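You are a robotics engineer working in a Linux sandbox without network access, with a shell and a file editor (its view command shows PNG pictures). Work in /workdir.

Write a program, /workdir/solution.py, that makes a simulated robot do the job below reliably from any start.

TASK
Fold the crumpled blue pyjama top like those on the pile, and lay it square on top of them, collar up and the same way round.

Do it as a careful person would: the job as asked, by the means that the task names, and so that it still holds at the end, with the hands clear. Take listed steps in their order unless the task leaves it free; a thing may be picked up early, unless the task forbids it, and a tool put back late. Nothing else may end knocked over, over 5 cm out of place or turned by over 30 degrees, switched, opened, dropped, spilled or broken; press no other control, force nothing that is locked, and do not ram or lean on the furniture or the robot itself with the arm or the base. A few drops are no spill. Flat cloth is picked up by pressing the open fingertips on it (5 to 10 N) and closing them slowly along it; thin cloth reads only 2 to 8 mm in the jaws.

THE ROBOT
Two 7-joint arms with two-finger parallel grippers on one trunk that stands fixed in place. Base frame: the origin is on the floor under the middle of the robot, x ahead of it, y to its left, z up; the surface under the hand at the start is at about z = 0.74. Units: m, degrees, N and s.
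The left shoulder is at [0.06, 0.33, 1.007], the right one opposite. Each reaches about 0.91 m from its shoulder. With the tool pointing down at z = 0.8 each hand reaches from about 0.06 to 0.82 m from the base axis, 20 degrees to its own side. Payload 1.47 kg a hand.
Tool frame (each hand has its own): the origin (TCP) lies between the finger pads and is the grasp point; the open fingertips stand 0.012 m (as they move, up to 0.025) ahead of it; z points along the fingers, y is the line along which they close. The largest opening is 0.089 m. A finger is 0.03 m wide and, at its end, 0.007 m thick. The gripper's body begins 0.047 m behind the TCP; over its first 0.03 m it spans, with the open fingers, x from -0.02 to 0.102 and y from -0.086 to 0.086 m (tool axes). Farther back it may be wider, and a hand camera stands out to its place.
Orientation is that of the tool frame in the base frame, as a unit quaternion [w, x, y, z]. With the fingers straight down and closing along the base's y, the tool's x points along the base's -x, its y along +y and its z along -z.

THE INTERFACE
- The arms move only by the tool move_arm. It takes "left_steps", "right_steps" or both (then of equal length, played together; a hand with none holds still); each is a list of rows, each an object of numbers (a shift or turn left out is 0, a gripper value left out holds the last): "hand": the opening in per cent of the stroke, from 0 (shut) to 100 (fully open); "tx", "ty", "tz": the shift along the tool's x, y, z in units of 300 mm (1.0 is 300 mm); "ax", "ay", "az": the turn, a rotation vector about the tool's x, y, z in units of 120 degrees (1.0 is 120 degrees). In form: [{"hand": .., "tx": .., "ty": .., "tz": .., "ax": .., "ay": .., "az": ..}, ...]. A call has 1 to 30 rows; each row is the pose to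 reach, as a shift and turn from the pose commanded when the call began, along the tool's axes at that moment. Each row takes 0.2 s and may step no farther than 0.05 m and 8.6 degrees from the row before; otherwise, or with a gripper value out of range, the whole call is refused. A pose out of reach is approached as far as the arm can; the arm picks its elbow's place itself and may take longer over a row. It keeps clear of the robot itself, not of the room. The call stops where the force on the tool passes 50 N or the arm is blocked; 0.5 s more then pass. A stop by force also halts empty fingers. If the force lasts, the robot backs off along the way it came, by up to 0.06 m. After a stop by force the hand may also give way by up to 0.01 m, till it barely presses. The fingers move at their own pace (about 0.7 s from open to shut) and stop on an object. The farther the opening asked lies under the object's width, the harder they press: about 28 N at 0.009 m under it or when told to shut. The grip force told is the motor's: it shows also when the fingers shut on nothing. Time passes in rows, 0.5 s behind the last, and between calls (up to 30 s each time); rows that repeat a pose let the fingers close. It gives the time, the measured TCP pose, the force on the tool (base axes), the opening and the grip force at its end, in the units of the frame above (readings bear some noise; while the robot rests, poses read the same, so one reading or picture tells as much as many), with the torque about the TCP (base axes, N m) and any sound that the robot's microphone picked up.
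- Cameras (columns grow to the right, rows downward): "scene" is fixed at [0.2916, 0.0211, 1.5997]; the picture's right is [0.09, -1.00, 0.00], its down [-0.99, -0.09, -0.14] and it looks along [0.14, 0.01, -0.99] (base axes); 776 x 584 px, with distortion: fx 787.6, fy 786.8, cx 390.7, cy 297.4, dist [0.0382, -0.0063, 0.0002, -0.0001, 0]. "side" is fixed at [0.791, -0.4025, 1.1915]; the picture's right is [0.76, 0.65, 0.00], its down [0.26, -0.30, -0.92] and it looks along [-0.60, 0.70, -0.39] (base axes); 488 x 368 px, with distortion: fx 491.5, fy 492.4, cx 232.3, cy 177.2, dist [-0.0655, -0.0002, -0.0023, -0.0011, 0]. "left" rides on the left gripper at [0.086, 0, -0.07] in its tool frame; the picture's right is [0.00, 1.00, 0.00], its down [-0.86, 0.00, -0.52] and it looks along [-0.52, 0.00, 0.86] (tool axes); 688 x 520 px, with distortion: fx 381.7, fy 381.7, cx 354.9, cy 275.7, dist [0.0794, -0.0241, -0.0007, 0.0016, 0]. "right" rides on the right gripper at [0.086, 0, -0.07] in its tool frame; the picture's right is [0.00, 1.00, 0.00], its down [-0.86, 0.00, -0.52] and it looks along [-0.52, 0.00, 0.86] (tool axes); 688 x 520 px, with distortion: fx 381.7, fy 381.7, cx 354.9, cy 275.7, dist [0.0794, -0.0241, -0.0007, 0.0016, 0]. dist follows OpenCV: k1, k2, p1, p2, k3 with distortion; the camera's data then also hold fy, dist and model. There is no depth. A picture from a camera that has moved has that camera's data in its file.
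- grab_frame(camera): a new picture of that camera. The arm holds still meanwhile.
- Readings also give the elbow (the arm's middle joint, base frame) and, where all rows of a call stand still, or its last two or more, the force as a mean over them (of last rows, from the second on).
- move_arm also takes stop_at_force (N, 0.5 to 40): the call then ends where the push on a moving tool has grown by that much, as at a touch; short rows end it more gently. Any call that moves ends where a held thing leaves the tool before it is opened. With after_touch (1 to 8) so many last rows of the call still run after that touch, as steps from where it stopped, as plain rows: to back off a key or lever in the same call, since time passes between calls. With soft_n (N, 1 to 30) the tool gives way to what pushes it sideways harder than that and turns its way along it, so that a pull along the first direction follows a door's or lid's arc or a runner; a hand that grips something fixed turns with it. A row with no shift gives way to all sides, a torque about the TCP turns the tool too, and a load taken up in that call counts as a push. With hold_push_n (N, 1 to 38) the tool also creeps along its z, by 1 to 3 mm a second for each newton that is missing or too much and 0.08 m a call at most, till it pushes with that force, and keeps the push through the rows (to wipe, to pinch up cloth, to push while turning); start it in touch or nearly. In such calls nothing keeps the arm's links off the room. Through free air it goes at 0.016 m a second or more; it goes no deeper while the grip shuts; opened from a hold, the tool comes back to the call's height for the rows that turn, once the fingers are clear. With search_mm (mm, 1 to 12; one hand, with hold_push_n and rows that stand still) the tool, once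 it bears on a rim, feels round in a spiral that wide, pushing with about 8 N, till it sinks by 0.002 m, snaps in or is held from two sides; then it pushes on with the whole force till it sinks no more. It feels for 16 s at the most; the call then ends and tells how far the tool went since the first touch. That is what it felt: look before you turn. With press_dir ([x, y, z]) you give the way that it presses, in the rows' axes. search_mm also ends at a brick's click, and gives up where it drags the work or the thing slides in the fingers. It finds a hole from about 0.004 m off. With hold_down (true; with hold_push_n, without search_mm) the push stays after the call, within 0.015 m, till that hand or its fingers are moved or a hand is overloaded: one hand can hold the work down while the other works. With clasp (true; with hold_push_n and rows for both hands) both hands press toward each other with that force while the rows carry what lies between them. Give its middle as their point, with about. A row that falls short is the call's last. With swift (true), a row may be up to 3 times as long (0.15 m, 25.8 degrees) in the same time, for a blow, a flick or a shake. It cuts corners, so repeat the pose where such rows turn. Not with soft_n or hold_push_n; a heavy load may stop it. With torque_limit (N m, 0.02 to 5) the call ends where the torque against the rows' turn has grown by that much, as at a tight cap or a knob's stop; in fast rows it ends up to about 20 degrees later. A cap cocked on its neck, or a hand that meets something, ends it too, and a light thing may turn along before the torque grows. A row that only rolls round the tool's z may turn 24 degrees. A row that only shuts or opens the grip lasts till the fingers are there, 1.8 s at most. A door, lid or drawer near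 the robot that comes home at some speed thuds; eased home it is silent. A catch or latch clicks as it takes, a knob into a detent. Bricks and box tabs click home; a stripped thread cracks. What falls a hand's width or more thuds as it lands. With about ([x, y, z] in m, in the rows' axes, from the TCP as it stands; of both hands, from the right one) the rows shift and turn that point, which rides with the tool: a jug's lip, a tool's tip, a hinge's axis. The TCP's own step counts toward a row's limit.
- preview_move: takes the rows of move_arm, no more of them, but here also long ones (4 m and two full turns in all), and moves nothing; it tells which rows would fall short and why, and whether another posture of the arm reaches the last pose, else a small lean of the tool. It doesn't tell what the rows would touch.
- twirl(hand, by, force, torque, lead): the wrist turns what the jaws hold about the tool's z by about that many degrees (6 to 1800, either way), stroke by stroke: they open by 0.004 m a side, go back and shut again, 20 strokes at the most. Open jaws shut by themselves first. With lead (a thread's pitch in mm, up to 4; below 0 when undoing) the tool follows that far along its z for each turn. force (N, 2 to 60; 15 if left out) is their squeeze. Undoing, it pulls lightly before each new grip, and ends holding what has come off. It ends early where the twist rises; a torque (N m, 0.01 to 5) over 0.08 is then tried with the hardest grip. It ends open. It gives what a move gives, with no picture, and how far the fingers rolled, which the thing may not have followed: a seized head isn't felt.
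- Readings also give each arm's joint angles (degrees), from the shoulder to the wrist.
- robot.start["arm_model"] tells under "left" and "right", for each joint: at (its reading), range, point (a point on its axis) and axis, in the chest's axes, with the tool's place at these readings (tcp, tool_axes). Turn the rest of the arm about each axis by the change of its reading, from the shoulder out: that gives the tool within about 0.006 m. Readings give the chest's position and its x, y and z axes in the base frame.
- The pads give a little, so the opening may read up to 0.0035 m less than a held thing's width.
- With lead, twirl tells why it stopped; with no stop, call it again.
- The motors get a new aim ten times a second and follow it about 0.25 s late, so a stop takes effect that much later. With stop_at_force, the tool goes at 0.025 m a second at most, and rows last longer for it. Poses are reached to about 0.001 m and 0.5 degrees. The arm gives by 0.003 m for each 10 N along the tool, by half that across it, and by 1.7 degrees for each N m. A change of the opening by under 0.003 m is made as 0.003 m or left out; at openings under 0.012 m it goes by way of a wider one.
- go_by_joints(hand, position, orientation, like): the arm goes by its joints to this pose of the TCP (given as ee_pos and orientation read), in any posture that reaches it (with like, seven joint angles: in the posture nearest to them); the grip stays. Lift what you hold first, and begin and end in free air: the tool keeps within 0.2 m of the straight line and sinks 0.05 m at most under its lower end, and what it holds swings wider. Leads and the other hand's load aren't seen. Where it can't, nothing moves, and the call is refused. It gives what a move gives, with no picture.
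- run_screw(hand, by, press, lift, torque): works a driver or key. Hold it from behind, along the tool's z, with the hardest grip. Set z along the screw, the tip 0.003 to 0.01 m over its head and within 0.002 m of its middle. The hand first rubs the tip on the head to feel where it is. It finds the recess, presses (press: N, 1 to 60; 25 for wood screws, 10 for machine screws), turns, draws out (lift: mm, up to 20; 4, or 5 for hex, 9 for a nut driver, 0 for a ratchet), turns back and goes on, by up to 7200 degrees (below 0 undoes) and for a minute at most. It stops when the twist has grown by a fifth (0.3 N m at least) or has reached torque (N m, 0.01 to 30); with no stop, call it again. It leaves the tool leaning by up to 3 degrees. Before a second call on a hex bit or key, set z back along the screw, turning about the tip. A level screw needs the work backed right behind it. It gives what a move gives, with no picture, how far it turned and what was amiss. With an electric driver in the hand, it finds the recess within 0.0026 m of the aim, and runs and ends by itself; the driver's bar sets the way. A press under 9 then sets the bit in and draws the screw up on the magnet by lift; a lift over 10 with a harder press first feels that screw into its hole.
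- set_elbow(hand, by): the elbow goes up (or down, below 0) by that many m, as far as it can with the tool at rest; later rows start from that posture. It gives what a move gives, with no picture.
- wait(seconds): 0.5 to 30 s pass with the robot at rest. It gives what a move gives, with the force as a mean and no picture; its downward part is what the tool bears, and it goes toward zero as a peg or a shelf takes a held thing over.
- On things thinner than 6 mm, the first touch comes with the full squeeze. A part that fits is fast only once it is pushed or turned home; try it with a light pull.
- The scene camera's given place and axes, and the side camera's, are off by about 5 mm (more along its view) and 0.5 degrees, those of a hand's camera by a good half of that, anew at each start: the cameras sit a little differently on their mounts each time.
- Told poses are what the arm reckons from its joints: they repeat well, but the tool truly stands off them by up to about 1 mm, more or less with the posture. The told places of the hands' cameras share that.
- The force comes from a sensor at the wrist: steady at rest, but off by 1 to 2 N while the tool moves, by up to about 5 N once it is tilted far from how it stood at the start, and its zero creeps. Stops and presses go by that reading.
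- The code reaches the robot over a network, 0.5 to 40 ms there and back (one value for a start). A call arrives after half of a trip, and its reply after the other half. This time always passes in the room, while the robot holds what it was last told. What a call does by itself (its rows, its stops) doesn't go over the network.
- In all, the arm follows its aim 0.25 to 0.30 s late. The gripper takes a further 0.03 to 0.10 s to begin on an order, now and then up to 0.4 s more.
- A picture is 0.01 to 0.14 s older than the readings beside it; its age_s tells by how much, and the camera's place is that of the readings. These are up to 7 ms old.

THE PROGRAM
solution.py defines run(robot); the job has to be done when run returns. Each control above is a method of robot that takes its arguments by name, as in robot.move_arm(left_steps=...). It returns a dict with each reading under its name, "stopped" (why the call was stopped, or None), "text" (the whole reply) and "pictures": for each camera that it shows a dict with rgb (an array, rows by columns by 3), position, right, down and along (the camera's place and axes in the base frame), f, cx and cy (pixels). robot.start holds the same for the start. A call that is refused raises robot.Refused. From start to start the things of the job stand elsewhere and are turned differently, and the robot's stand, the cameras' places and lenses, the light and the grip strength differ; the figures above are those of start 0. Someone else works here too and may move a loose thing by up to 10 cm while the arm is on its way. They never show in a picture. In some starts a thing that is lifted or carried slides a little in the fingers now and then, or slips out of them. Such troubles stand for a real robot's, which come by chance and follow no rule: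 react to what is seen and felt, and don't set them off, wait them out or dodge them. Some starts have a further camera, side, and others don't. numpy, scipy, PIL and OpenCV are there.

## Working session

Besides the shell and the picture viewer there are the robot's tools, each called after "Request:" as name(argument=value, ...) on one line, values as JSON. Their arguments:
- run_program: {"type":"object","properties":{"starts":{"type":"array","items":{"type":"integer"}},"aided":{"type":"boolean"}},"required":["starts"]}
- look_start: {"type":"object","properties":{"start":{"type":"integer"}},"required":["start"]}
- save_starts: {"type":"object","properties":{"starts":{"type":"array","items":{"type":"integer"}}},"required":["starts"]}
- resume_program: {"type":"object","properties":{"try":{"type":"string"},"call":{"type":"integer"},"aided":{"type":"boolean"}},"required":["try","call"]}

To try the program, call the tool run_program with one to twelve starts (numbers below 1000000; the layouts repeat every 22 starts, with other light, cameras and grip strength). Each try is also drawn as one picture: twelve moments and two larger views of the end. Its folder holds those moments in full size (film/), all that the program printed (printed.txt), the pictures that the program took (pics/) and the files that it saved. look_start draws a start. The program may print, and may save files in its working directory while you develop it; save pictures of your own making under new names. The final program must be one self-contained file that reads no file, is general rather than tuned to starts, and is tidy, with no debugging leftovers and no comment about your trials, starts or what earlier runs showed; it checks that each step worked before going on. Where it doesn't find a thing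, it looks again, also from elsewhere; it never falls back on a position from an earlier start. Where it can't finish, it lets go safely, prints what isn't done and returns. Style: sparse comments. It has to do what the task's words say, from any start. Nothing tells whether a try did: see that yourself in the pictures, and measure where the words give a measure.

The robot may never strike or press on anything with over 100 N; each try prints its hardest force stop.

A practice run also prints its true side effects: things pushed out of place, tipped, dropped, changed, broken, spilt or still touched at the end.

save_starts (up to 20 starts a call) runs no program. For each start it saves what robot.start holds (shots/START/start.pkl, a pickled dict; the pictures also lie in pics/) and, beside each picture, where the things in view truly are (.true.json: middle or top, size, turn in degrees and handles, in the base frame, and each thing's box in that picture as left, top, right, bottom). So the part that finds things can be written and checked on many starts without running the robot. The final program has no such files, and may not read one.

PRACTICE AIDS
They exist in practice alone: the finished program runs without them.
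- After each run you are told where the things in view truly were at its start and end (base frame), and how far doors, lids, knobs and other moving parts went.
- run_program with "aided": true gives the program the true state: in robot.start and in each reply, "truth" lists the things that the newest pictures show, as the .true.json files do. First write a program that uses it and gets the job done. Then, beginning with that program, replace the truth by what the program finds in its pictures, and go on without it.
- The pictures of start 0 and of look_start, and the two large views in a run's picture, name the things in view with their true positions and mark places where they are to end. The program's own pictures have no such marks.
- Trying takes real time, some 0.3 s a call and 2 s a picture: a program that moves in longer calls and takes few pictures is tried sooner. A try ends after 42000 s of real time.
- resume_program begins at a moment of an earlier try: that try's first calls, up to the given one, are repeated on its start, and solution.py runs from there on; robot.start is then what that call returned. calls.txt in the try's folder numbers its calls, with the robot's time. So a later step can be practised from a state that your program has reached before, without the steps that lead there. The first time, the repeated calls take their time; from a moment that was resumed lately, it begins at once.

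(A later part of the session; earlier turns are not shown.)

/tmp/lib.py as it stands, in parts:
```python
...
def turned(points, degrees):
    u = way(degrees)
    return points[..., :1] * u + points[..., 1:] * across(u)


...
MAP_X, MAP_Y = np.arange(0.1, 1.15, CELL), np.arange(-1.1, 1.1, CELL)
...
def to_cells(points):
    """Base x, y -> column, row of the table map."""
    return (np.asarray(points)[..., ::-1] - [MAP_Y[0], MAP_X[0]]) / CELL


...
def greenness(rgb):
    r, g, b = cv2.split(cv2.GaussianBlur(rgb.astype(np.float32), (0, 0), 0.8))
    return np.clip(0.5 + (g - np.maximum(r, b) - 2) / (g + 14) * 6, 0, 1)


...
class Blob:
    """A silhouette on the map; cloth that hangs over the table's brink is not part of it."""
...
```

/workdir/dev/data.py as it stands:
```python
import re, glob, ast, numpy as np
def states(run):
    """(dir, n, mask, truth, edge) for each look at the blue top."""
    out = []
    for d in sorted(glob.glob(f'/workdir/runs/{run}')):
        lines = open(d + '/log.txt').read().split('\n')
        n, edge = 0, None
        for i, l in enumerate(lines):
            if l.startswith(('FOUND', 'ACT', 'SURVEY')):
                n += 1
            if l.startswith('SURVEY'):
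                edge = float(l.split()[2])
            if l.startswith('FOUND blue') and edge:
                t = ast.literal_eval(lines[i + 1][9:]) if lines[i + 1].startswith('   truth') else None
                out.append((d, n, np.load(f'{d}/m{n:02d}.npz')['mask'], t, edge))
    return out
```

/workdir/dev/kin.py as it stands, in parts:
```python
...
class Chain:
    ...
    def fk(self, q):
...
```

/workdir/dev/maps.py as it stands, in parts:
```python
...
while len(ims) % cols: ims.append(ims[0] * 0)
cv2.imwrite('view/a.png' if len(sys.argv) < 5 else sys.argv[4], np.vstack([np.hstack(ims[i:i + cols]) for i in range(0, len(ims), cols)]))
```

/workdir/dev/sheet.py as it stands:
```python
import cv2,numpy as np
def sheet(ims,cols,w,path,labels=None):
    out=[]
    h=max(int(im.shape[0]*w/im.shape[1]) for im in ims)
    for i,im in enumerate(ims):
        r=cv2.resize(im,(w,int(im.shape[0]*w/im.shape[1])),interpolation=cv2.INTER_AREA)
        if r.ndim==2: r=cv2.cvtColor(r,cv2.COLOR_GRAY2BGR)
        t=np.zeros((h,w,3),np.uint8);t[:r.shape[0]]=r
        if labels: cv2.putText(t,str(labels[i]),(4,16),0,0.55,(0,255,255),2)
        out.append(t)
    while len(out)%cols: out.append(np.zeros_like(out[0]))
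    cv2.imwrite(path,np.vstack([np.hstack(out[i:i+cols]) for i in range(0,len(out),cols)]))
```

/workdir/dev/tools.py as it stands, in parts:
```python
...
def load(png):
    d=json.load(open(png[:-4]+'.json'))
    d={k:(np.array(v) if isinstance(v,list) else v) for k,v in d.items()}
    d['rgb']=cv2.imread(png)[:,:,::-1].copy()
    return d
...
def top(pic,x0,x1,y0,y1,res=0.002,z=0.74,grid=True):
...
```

```bash
cd /workdir && cat dev/mock.py | head -200; sed -n 1,12p runs/006_start21/calls.txt | cut -c1-200
```

```text
"""A crude offline stand-in: kinematic arms, one-layer PBD cloth, flat-shaded pictures."""
import sys, pickle, json, math, time, os
sys.path.insert(0, '/workdir/dev')
import numpy as np, cv2
from scipy.spatial.transform import Rotation as Rot
from scipy.spatial import Delaunay
from kin import Chain
from tools import project

HALF = np.array([[0, -0.215], [0.155, -0.215], [0.159, 0.044], [0.199, 0.038], [0.245, 0.12], [0.14, 0.18], [0.055, 0.215], [0, 0.203]])
PAT = np.vstack([HALF, HALF[-2:0:-1] * [-1, 1]])


class Cloth:
    def __init__(s, centre, xe, pile, rng):
        s.xe, s.pile = xe, pile
        rim = np.vstack([np.linspace(a, b, max(1, round(np.linalg.norm(b - a) / 0.03)) + 1)[:-1] for a, b in zip(PAT, np.roll(PAT, -1, 0))])
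        g = np.array([[x + (j % 2) * 0.015, y] for j, y in enumerate(np.arange(-0.19, 0.22, 0.026)) for x in np.arange(-0.27, 0.27, 0.03)])
        P32 = PAT.astype(np.float32)
        g = g[[cv2.pointPolygonTest(P32, (float(p[0]), float(p[1])), True) > 0.014 for p in g]]
        s.uv = np.vstack([rim, g])
        T = Delaunay(s.uv).simplices
        s.T = T[[cv2.pointPolygonTest(P32, tuple(map(float, s.uv[t].mean(0))), True) > 0.001 for t in T]]
        E = np.unique(np.sort(np.vstack([s.T[:, [0, 1]], s.T[:, [1, 2]], s.T[:, [0, 2]]]), 1), axis=0)
        s.sets = []
        left = list(map(tuple, E))
        while left:
            used, cur, rest = set(), [], []
            for a, b in left:
                if a in used or b in used: rest.append((a, b))
                else: cur.append((a, b)); used |= {a, b}
            c = np.array(cur); s.sets.append((c[:, 0], c[:, 1], np.linalg.norm(s.uv[c[:, 0]] - s.uv[c[:, 1]], axis=1)))
            left = rest
        s.D = np.linalg.norm(s.uv[:, None] - s.uv, axis=2)
        s.nb = np.argwhere((s.D > 0.045) & (s.D < 0.065) & (np.arange(len(s.uv))[:, None] < np.arange(len(s.uv))))
        s.nbl = s.D[s.nb[:, 0], s.nb[:, 1]]
        p = s.uv.copy()
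        if os.environ.get('FLAT'): p = p @ np.array([[0, 1], [-1, 0]]) * [float(os.environ['FLAT']), 1]; centre = np.array([min(xe + 0.26, 0.62), max(0, pile[1] + 0.38)]) + p.mean(0)
        for k in range(0 if os.environ.get('FLAT') else 3):
            a = rng.uniform(0, 6.28); n = np.array([np.cos(a), np.sin(a)]); o = np.quantile(p @ n, 0.72)
            p = p - 2 * np.maximum(p @ n - o, 0)[:, None] * n
        s.x = np.c_[p - p.mean(0) + centre, np.full(len(p), 0.742)]
        s.v = np.zeros_like(s.x); s.pins = {}; s.calm = 0

    def floor(s, x):
        f = np.where(x[:, 0] > s.xe, 0.742, 0.0)
        return np.where((abs(x[:, 0] - s.pile[0]) < 0.115) & (abs(x[:, 1] - s.pile[1]) < 0.095), 0.784, f)

    def step(s, dt, frames):
        if not s.pins and s.calm > 15: return
        w = np.ones(len(s.x)); x0 = s.x.copy()
        s.v[:, 2] -= 9.8 * dt; s.v *= 0.93
        x = s.x + s.v * dt
        for h, (idx, loc) in s.pins.items():
            p, R = frames[h]; x[idx] = p + loc @ R.T; w[idx] = 0
        for it in range(3):
            for a, b, l in s.sets:
                d = x[b] - x[a]; n = np.sqrt((d * d).sum(1)) + 1e-9
                c = d * ((n - l) / n / (w[a] + w[b] + 1e-9))[:, None]
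                x[a] += c * w[a, None]; x[b] -= c * w[b, None]
            for h, (idx, loc) in s.pins.items():
                d = x - x[idx[0]]; n = np.sqrt((d * d).sum(1)) + 1e-9
                x -= d * (np.maximum(n - s.D[idx[0]] - 0.005, 0) / n * w)[:, None]
        a, b = s.nb.T; d = x[b] - x[a]; n = np.sqrt((d * d).sum(1)) + 1e-9
        c = d * (0.03 * (n - s.nbl) / n)[:, None]
        for k in range(3): x[:, k] += w * (np.bincount(a, c[:, k], len(x)) - np.bincount(b, c[:, k], len(x)))
        f = s.floor(x); pen = f - x[:, 2]; hit = (pen > 0) & (w > 0)
        side = hit & (pen > 0.05)
        x[side, 0] = s.xe - 1e-4
        hit &= ~side
        x[hit, 2] = f[hit]
        d = x[hit, :2] - x0[hit, :2]; n = np.linalg.norm(d, axis=1) + 1e-9
        x[hit, :2] -= d * np.minimum(1, 0.7 * np.minimum(pen[hit], 0.003) / n)[:, None]
        s.v = (x - x0) / dt; s.x = x
        s.calm = s.calm + 1 if (abs(s.v).max() < 0.03 or not s.pins) else 0
        if s.pins: s.calm = -45


class Mock:
    class Refused(Exception): pass

    def __init__(s, k, seed=0):
        s.start = pickle.load(open(f'/workdir/shots/{k}/start.pkl', 'rb'))
        things = {t['name']: t for f in ('scene', 'left', 'right', 'side') if os.path.exists(f'/workdir/shots/{k}/pics/000_{f}.true.json') for t in json.load(open(f'/workdir/shots/{k}/pics/000_{f}.true.json'))['things']}
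        s.pile = np.array(things['folded green pyjama top']['centre'][:2]); s.xe = s.pile[0] - 0.2
        s.cloth = Cloth(np.array(things['blue pyjama top']['centre'][:2]), s.xe, s.pile, np.random.default_rng(seed + k))
        s.ch = {h: Chain(s.start['arm_model'][h], np.array(s.start['chest position'])) for h in ('left', 'right')}
        s.q = {h: np.radians(s.start[h + '_joint angles']) for h in s.ch}
        s.p = {h: np.array(s.start[h + '_ee_pos']) for h in s.ch}
        s.R = {h: Rot.from_quat(np.roll(s.start[h + '_orientation'], -1)).as_matrix() for h in s.ch}
        s.gap = {h: 0.089 for h in s.ch}; s.t = 0; s.awake = 0; s.warn = []
        s.cam = s.start['pictures']['left']
        s.start = {**s.start, 'truth': s.truth()}

    def truth(s):
        c = s.cloth
        near = lambda p: c.x[np.argmin(np.linalg.norm(c.uv - p, axis=1))].round(3).tolist()
        return [dict(name='blue pyjama top', centre=c.x.mean(0).tolist(), own_corners=[near(p) for p in ([-0.155, -0.215], [0.155, -0.215], [0.22, 0.08], [-0.22, 0.08])], neck=near([0, 0.203]), lies_open=0, top_z=0),
                dict(name='folded green pyjama top', centre=[*s.pile, 0.771], yaw=-90)]

    def tip(s, h):
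        return s.p[h] + s.R[h][:, 2] * (0.025 - 0.013 * (s.gap[h] / 0.089) ** 2)

    def push(s, h):
        t = s.tip(h); low = t[2] - abs(s.R[h][2, :2]) @ [0.015, s.gap[h] / 2 + 0.007]
        on = np.linalg.norm(s.cloth.x - t, axis=1).min() < 0.03 and h not in s.cloth.pins
        return max(0, s.cloth.floor(t[None])[0] - 0.002 + 0.003 * on - low) / 0.00035

    def reply(s, stopped=None):
        r = dict(stopped=stopped, text='', time_s=round(s.t, 1), pictures={}, truth=s.truth())
        F = {h: np.array([0, 0, s.push(h)]) for h in s.ch}
        if len(s.cloth.pins) == 2:
            a, b = (s.cloth.pins[h][0] for h in s.ch); d = s.tip('left') - s.tip('right')
            T = max(0, np.linalg.norm(d) - s.cloth.D[np.ix_(a, b)].min()) * 100 * d / np.linalg.norm(d)
            F['left'] = F['left'] - T; F['right'] = F['right'] + T
        for h in s.ch:
            pts = s.ch[h].fk(s.q[h])[2]
            r.update({h + '_ee_pos': s.p[h].round(4).tolist(), h + '_orientation': np.roll(Rot.from_matrix(s.R[h]).as_quat(), 1).round(4).tolist(),
                      h + '_ft_force': F[h].round(1).tolist(), h + '_finger_gap': max(s.gap[h], 0.004 * (h in s.cloth.pins)), h + '_finger_force': 0,
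                      h + '_joint angles': np.degrees(s.q[h]).round(1).tolist(), h + '_elbow': pts[3].tolist()})
        return r

    def advance(s, goal, gaps, n=20):
        old = {h: (s.p[h], s.R[h]) for h in s.ch}
        for i in range(1, n + 1):
            for h, (p, R) in goal.items():
                s.p[h] = old[h][0] + (p - old[h][0]) * i / n
                s.R[h] = old[h][1] @ Rot.from_rotvec(Rot.from_matrix(old[h][1].T @ R).as_rotvec() * i / n).as_matrix() if s.cloth.pins or i == n else s.R[h]
            s.cloth.step(0.01, {h: (s.p[h], s.R[h]) for h in s.ch})
        s.t += n * 0.01; s.awake += n * 0.01 * (s.cloth.calm <= 15)
        for h, g in gaps.items():
            if g < 0.004 <= s.gap[h]:
                t = s.tip(h); loc = (s.cloth.x - t) @ s.R[h]
                idx = np.flatnonzero((np.linalg.norm(s.cloth.x - t, axis=1) < 0.027))
                if len(idx):
                    idx = idx[np.argsort(np.linalg.norm(loc[idx], axis=1))]
                    s.cloth.pins[h] = (idx, (s.cloth.x[idx] - s.p[h]) @ s.R[h] * [1, 0.5, 1])
                    s.cloth.pins[h] = tuple(v[:1] for v in s.cloth.pins[h])
            if g > 0.012: s.cloth.pins.pop(h, None)
            s.gap[h] = g

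    def move_arm(s, left_steps=None, right_steps=None, stop_at_force=None, **kw):
        steps = {h: v for h, v in (('left', left_steps), ('right', right_steps)) if v}
        json.dumps(steps)
        n = {len(v) for v in steps.values()}
        assert len(n) == 1 and 1 <= min(n) <= 30, n
        base = {h: (s.p[h].copy(), s.R[h].copy()) for h in steps}
        for i in range(min(n)):
            goal, gaps = {}, {}
            for h, rows in steps.items():
                r = rows[i]
                p = base[h][0] + base[h][1] @ (0.3 * np.array([r.get(k, 0) for k in ('tx', 'ty', 'tz')]))
                R = base[h][1] @ Rot.from_rotvec(120 * np.array([r.get(k, 0) for k in ('ax', 'ay', 'az')]), degrees=True).as_matrix()
                assert np.linalg.norm(p - s.p[h]) <= 0.0501 and np.degrees(Rot.from_matrix(s.R[h].T @ R).magnitude()) <= 8.6, 'step'
                s.q[h], e = s.ch[h].ik(p, R, s.q[h], n=20)
                if e > 0.008: s.warn.append((round(s.t, 1), h, round(e, 3), p.round(2).tolist(), np.degrees(s.q[h]).round().tolist()))
                goal[h] = (p, R)
                if 'hand' in r:
                    assert 0 <= r['hand'] <= 100
                    gaps[h] = r['hand'] * 0.00089
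            s.advance(goal, gaps)
            f = max(s.push(h) for h in steps)
            if f > (stop_at_force or 50): return s.reply('force')
        s.advance({}, {}, 50)
        return s.reply()

    def go_by_joints(s, hand, position, orientation, like=None):
        R = Rot.from_quat(np.roll(orientation, -1)).as_matrix()
        q, e = s.ch[hand].ik(np.array(position), R, np.radians(like), rest=np.radians(like))
        if e > 0.01: raise s.Refused('reach')
        s.q[hand], s.p[hand], s.R[hand] = q, np.array(position), R; s.t += 3
        return s.reply()

    def grab_frame(s, camera):
        h = camera; R = s.R[h]
        pic = {k: s.cam[k] for k in ('f', 'fy', 'cx', 'cy', 'dist')}
        pic.update(position=s.p[h] + R @ [0.086, 0, -0.07], right=R @ [0, 1, 0], down=R @ [-0.857, 0, -0.515], along=R @ [-0.515, 0, 0.857])
        im = np.zeros(s.cam['rgb'].shape, np.uint8); im[:] = (70, 72, 70)

        def poly(P, col, fine=True):
            P = np.array(P, float)
            if fine: P = np.vstack([np.linspace(a, b, 30) for a, b in zip(P, np.roll(P, -1, 0))])
            cv2.fillPoly(im, [np.int32(np.clip(project(pic, P), -3000, 3000) * 8)], col, cv2.LINE_AA, 3)
        px, py = s.pile
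        poly([[s.xe, py - 0.275, 0.74], [s.xe + 0.72, py - 0.275, 0.74], [s.xe + 0.72, py + 1.025, 0.74], [s.xe, py + 1.025, 0.74]], (190, 155, 115))
        poly([[s.xe + 0.52, py + 0.7, 0.76], [s.xe + 0.7, py + 0.7, 0.76], [s.xe + 0.7, py + 1, 0.76], [s.xe + 0.52, py + 1, 0.76]], (120, 120, 120))
        poly([[px + a, py + b, 0.782] for a, b in ((-0.1145, -0.0945), (0.095, -0.0945), (0.1145, -0.055), (0.103, 0), (0.1145, 0.055), (0.095, 0.0945), (-0.1145, 0.0945))], (80, 115, 75))
        uv = project(pic, s.cloth.x)
        for t in s.cloth.T:
            if (s.cloth.x[t, 2] > 0.73).any(): cv2.fillConvexPoly(im, np.int32(uv[t] * 8), (70, 90, 140), cv2.LINE_AA, 3)
        for side in (1, -1):
            edge = np.array([[0.33, 0.15], [0.27, 0.33], [0.35, 0.8], [1.15, 0.8], [0.5, 0.15]]) * [side, 1]
            cv2.fillPoly(im, [np.int32(edge * pic['f'] + [pic['cx'], pic['cy']])], (15, 14, 14))
        pic['rgb'] = im; s.t += 0.05
        return dict(stopped=None, text='', time_s=s.t, pictures={h: pic}, truth=s.truth())
1 4.5 s go_by_joints
2 8.4 s go_by_joints
3 9.2 s move_arm
4 9.2 s grab_frame
5 9.2 s grab_frame
6 10.8 s move_arm
7 10.9 s grab_frame
8 10.9 s grab_frame
9 15.1 s move_arm
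10 19.7 s move_arm
11 22.6 s move_arm
12 24.6 s move_arm
```

```bash
cd /workdir && python - <<'EOF'
import re,pickle,sys,numpy as np,json
sys.path.insert(0,'dev')
from kin import Chain
for k in (21,):
    st=pickle.load(open(f'shots/{k}/start.pkl','rb'))
    ch=Chain(st['arm_model']['left'],np.array(st['chest position']))
    print(np.round(st['arm_model']['left']['range']).tolist())
    last=None
    for l in open(f'runs/006_start{k}/log.txt'):
        m=re.search(r'#(\d+) \S+ \S+ (\S+).*? L (\[.*?\]).*?q(\[.*?\])',l)
        if m:
            q=np.array(json.loads(m[4])); 
            if last is not None and abs(q-last).max()<6: continue
            last=q
            print(m[1],m[2],m[3],q.tolist(),ch.fk(np.radians(q))[2][3].round(2))
for k in (0,8,13,16,17,21):
    st=pickle.load(open(f'shots/{k}/start.pkl','rb'))
    ch=Chain(st['arm_model']['left'],np.array(st['chest position']))
    ys=[ch.fk(np.radians(json.loads(m[1])))[2][3][1] for m in re.finditer(r' L \[.*?q(\[.*?\])',open(f'runs/006_start{k}/log.txt').read())]
    print(k,np.quantile(ys,[0.5,0.9,1]).round(2))
EOF
```

```text
[[-175.0, 175.0], [-116.0, 118.0], [-175.0, 175.0], [-3.0, 181.0], [-175.0, 175.0], [-95.0, 178.0], [-175.0, 175.0]]
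1 go_b0 [0.528, -0.019, 1.234] [44, 5, 0, 78, -24, 73, 47] [0.12 0.28 1.29]
6 move5 [0.356, -0.019, 1.257] [48, 2, 6, 65, -7, 106, 51] [0.1  0.28 1.3 ]
9 move10 [0.394, 0.381, 1.174] [34, -37, -26, 113, -17, 90, 9] [-0.04  0.43  1.27]
22 go_b0 [0.396, 0.379, 1.175] [-7, -31, -1, 114, 0, 87, -8] [-0.05  0.32  1.29]
23 move11 [0.418, -0.069, 1.234] [-3, 5, 67, 78, -31, 85, 61] [0.11 0.28 1.3 ]
26 move11 [0.394, 0.38, 1.175] [-8, -31, 0, 114, 1, 87, -9] [-0.04  0.32  1.29]
39 move11 [0.414, -0.07, 1.234] [-7, 6, 73, 78, -34, 86, 63] [0.11 0.29 1.3 ]
42 move11 [0.396, 0.379, 1.174] [-8, -31, -1, 114, 1, 87, -9] [-0.05  0.32  1.29]
54 move13 [0.413, -0.068, 1.236] [-11, 4, 75, 79, -31, 85, 62] [0.1  0.29 1.3 ]
57 move11 [0.396, 0.379, 1.176] [-8, -31, 0, 113, 1, 87, -8] [-0.04  0.32  1.29]
69 move13 [0.412, -0.07, 1.237] [-8, 5, 74, 78, -32, 86, 63] [0.11 0.29 1.3 ]
72 move11 [0.396, 0.38, 1.175] [-8, -31, 0, 113, 1, 87, -9] [-0.04  0.32  1.29]
83 move13 [0.411, -0.069, 1.238] [-10, 4, 74, 79, -31, 85, 62] [0.1  0.29 1.3 ]
86 move11 [0.396, 0.379, 1.175] [-8, -31, 0, 113, 1, 87, -9] [-0.04  0.32  1.29]
97 move13 [0.412, -0.069, 1.236] [-10, 5, 75, 78, -32, 86, 62] [0.11 0.29 1.3 ]
100 move9 [0.452, 0.018, 0.87] [-13, 21, 56, 117, -22, 52, 28] [0.2  0.32 1.27]
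101 move2 [0.45, 0.018, 0.819] [-9, 26, 50, 119, -29, 46, 33] [0.22 0.32 1.26]
102 move2 [0.45, 0.018, 0.77] [-5, 33, 45, 119, -36, 41, 37] [0.25 0.31 1.23]
106 move11 [0.286, -0.026, 1.128] [-8, -37, 45, 115, 31, 79, 20] [-0.08  0.27  1.26]
109 move1 [0.278, 0.009, 1.128] [-5, -43, 39, 120, 32, 81, 16] [-0.11  0.28  1.25]
112 move12 [0.669, 0.107, 0.777] [-3, 54, 35, 77, -33, 59, 26] [0.32 0.31 1.14]
113 move5 [0.669, 0.106, 0.866] [-5, 47, 39, 74, -30, 68, 25] [0.3  0.32 1.18]
114 move12 [0.412, -0.015, 1.237] [-12, -16, 54, 91, -7, 76, 44] [0.02 0.28 1.3 ]
117 move11 [0.671, 0.091, 0.871] [-3, 48, 39, 71, -30, 70, 34] [0.31 0.31 1.17]
119 move2 [0.672, 0.092, 0.771] [-3, 56, 37, 74, -35, 60, 37] [0.33 0.31 1.14]
123 move19 [0.26, -0.101, 1.237] [-8, -33, 47, 98, 35, 78, 67] [-0.06  0.27  1.27]
125 move1 [0.253, -0.077, 1.236] [-5, -37, 41, 102, 37, 79, 65] [-0.08  0.28  1.27]
128 move16 [0.747, 0.045, 0.781] [7, 67, 33, 52, -36, 58, 63] [0.34 0.27 1.08]
129 move5 [0.747, 0.046, 0.87] [8, 61, 34, 48, -32, 67, 61] [0.33 0.26 1.11]
130 move13 [0.423, -0.038, 1.236] [-1, -5, 53, 85, -20, 79, 53] [0.07 0.29 1.3 ]
133 move4 [0.547, -0.071, 1.231] [4, 15, 57, 77, -53, 71, 64] [0.16 0.28 1.28]
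137 move10 [0.768, 0.04, 0.873] [0, 65, 49, 49, -47, 63, 6] [0.34 0.29 1.1 ]
139 move2 [0.768, 0.041, 0.772] [2, 73, 44, 49, -48, 55, 7] [0.35 0.28 1.06]
145 move20 [0.458, 0.323, 1.306] [-106, 45, 149, 100, -46, 90, 2] [0.04 0.51 1.25]
146 move22 [0.535, -0.166, 0.832] [-99, -45, 143, 94, -11, 27, 36] [0.13 0.1  1.18]
147 move5 [0.534, -0.165, 0.922] [-97, -36, 142, 91, -12, 37, 32] [0.12 0.13 1.22]
148 move8 [0.493, -0.028, 1.237] [-89, -6, 133, 76, -16, 77, 46] [0.1  0.26 1.29]
0 [0.29 0.35 0.41]
8 [0.3  0.34 0.36]
13 [0.3  0.34 0.35]
16 [0.3  0.33 0.53]
17 [0.28 0.41 0.47]
21 [0.29 0.32 0.51]
```

```bash
cd /workdir && cat > dev/tr.py <<'EOF'
import sys; sys.path[:0]=['/tmp','/workdir/dev']
from lib import *
from data import states
def tile(d,n,m,t,e,half=150,k=1.4):
    b=Blob(m,e)
    im=cv2.imread(f'{d}/m{n:02d}_blue.png')[::-1,::-1].copy()
    c=int(np.clip(to_cells(b.centre)[0],230,len(MAP_Y)-230))
    off=np.array([c-230,10])
    cx,cy=np.int32(to_cells(b.centre)-off)
    im=cv2.copyMakeBorder(im,200,200,200,200,0)[cy+200-half:cy+200+half,cx+200-half:cx+200+half][::-1,::-1]
    im=cv2.resize(im,None,fx=k,fy=k,interpolation=cv2.INTER_CUBIC)
    P=lambda p:np.int32(np.round((half-1-(to_cells(p)-off-[cx,cy])+0.5)*k))
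    if t:
        for name,p in zip(('H','h','s','S','N'),t['own_corners']+[t['neck']]):
            q=tuple(P(np.array(p[:2])).tolist());cv2.circle(im,q,3,(0,0,255),-1);cv2.putText(im,f"{name}{int(p[2]*1000-740)}",(q[0]+3,q[1]-3),0,0.5,(0,255,255),1)
    cv2.putText(im,f'{d[-7:]} {n}',(3,14),0,0.5,(255,255,255))
    return im,P,b
def out(ims,cols,path='view/a.png'):
    while len(ims)%cols: ims.append(ims[0]*0)
    cv2.imwrite(path,np.vstack([np.hstack(ims[i:i+cols]) for i in range(0,len(ims),cols)]))
if __name__=='__main__':
    want=[w.split(':') for w in sys.argv[2].split(',')]
    S=states(sys.argv[1])
    out([tile(*s)[0] for k,n in want for s in S if s[0].endswith('start'+k) and s[1]==int(n)],4)
EOF
python dev/tr.py '006_*' 8:7,21:7,0:7,17:7,13:7,16:7,8:15,8:17,13:11,13:13,0:13,0:15,21:15,21:17,16:15,16:17
```

```text
(no output)
```

View /workdir/view/a.png

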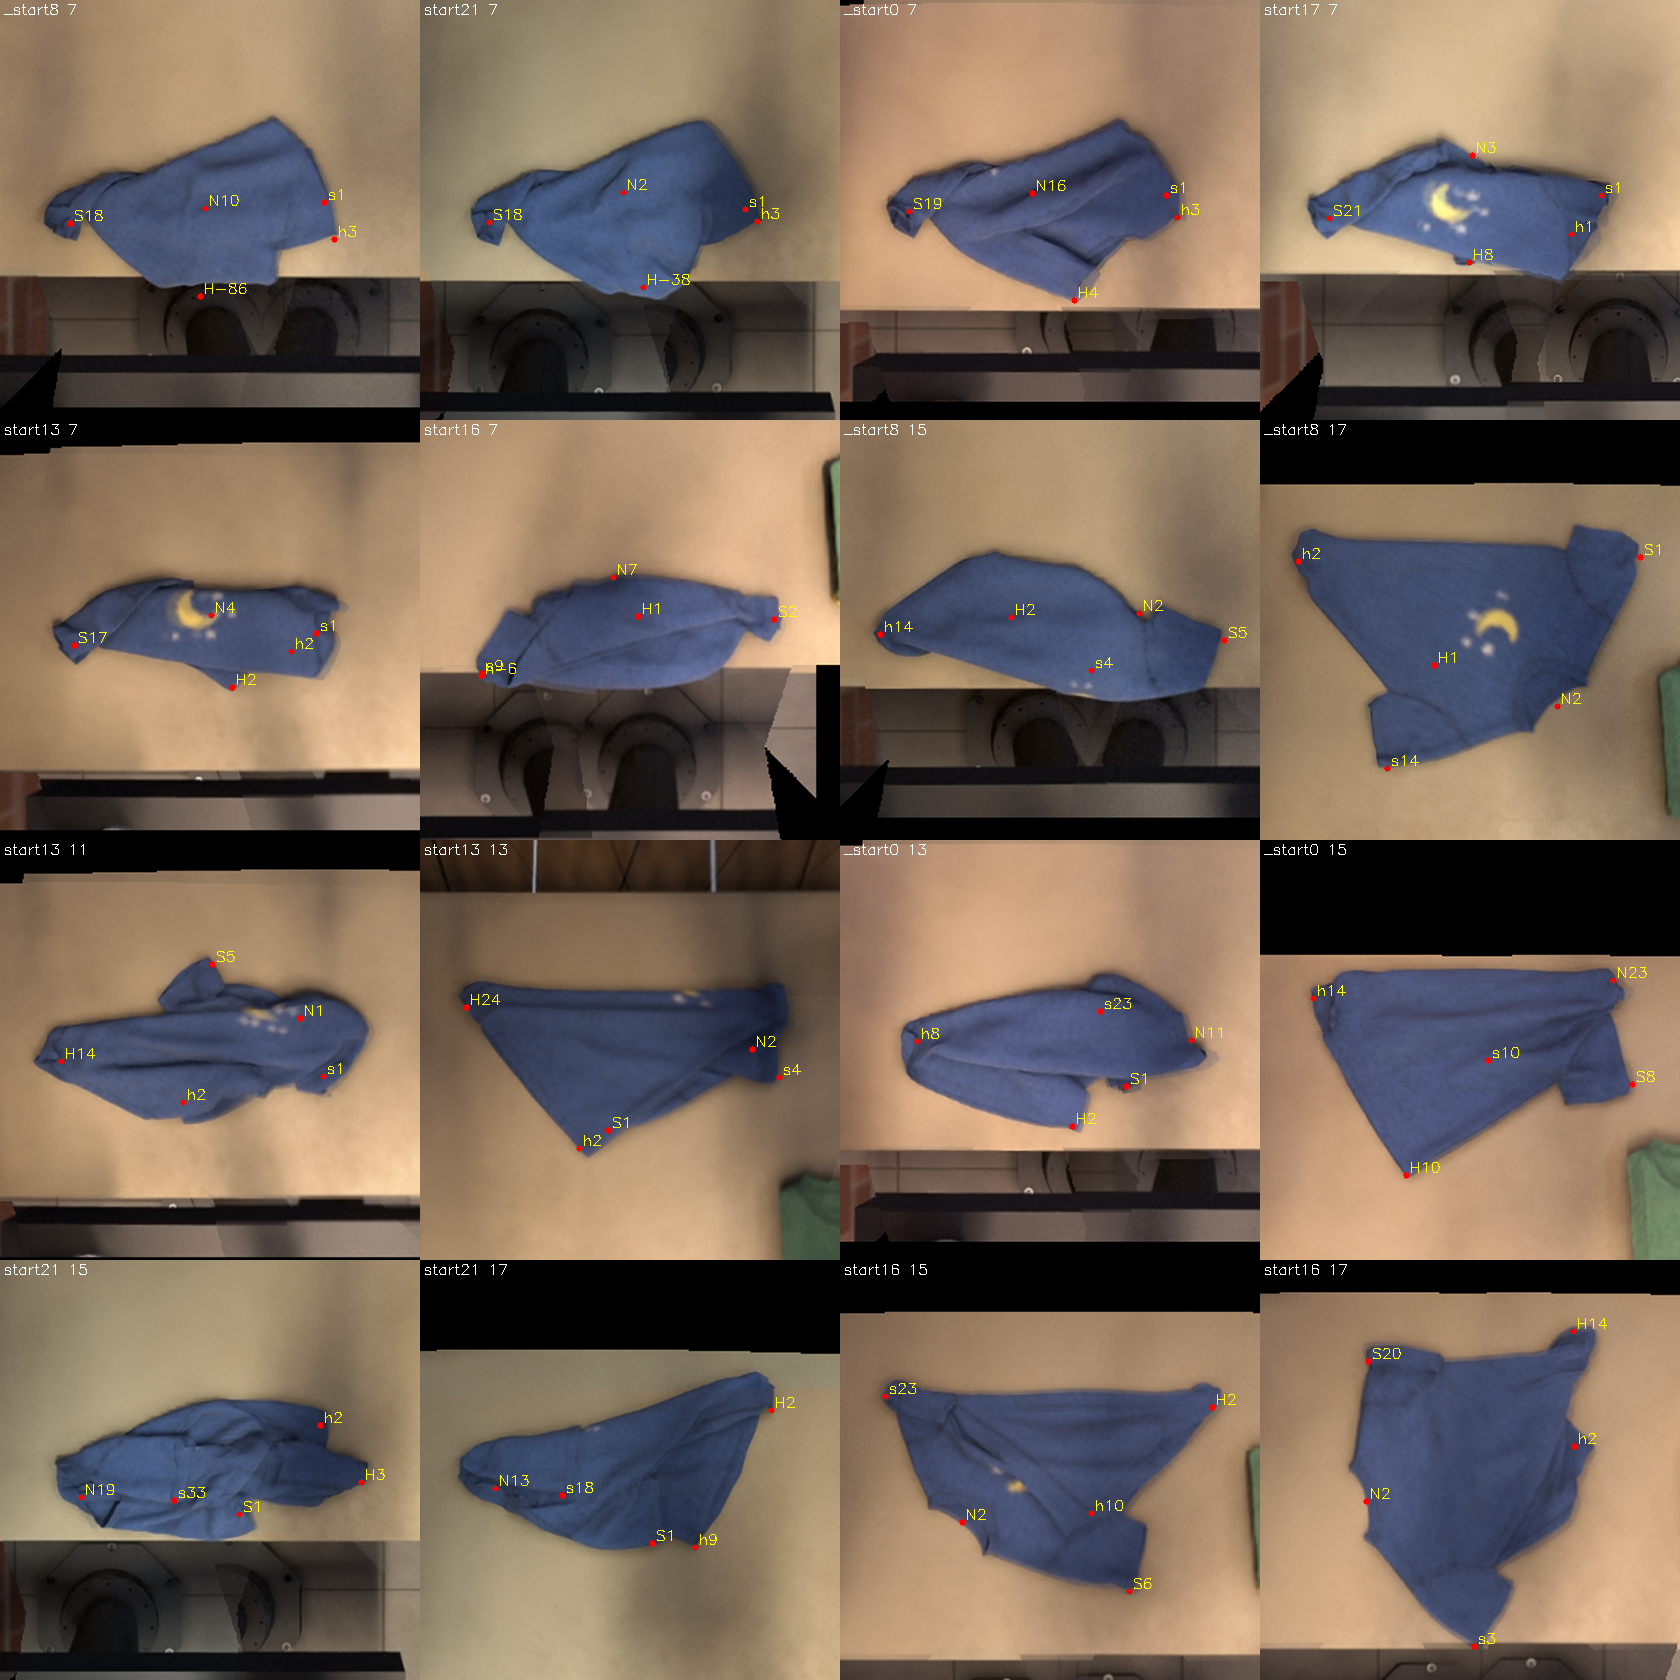

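```bash
cd /workdir && python - <<'EOF'
import sys; sys.path[:0]=['/tmp','dev']
from lib import *
import tools
ims=[]
for d,fs,c in (('006_start13',('024_right','026_right'),(0.401,-0.365)),('006_start16',None,(0.601,-0.365))):
    import glob
    fs=fs or [f.split('/')[-1][:-4] for f in sorted(glob.glob(f'runs/{d}/pics/02*_right.png'))][:2]
    for f in fs:
        p=tools.load(f'runs/{d}/pics/{f}.png')
        im=tools.top(p,c[0]-0.15,c[0]+0.15,c[1]-0.14,c[1]+0.14,0.0007,0.775,False)
        g=greenness(im[:,:,::-1].copy())>0.5
        cs=cv2.findContours(g.astype(np.uint8),0,1)[0]
        im=np.uint8(np.clip((im/255.)**0.7*255,0,255))
        cv2.drawContours(im,[max(cs,key=len)],-1,(0,0,255),1)
        box=turned(np.array([[1,1],[1,-1],[-1,-1],[-1,1]])*[0.229/2,0.189/2],1.0)
        cv2.polylines(im,[np.int32(np.c_[(0.14-box[:,1])/0.0007,(0.15-box[:,0])/0.0007])],True,(255,255,0))
        ims.append(im[:428,:400])
cv2.imwrite('view/a.png',np.hstack(ims))
EOF
python - <<'EOF'
import sys
sys.path.insert(0,'/workdir/dev')
from sheet import sheet
import cv2,glob
fs=sorted(glob.glob('/workdir/runs/006_start17/pics/*.png'))
fs=[f for f in fs if 60<int(f.split('/')[-1][:3])<92]
print([f.split('/')[-1] for f in fs])
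sheet([cv2.imread(f) for f in fs][:8],4,440,'/workdir/view/b.png',[f.split('/')[-1] for f in fs])
EOF
```

```text
['062_scene.png', '063_side.png', '068_left.png', '069_right.png', '079_scene.png', '080_side.png', '085_left.png', '086_right.png', '088_left.png', '089_right.png']
```

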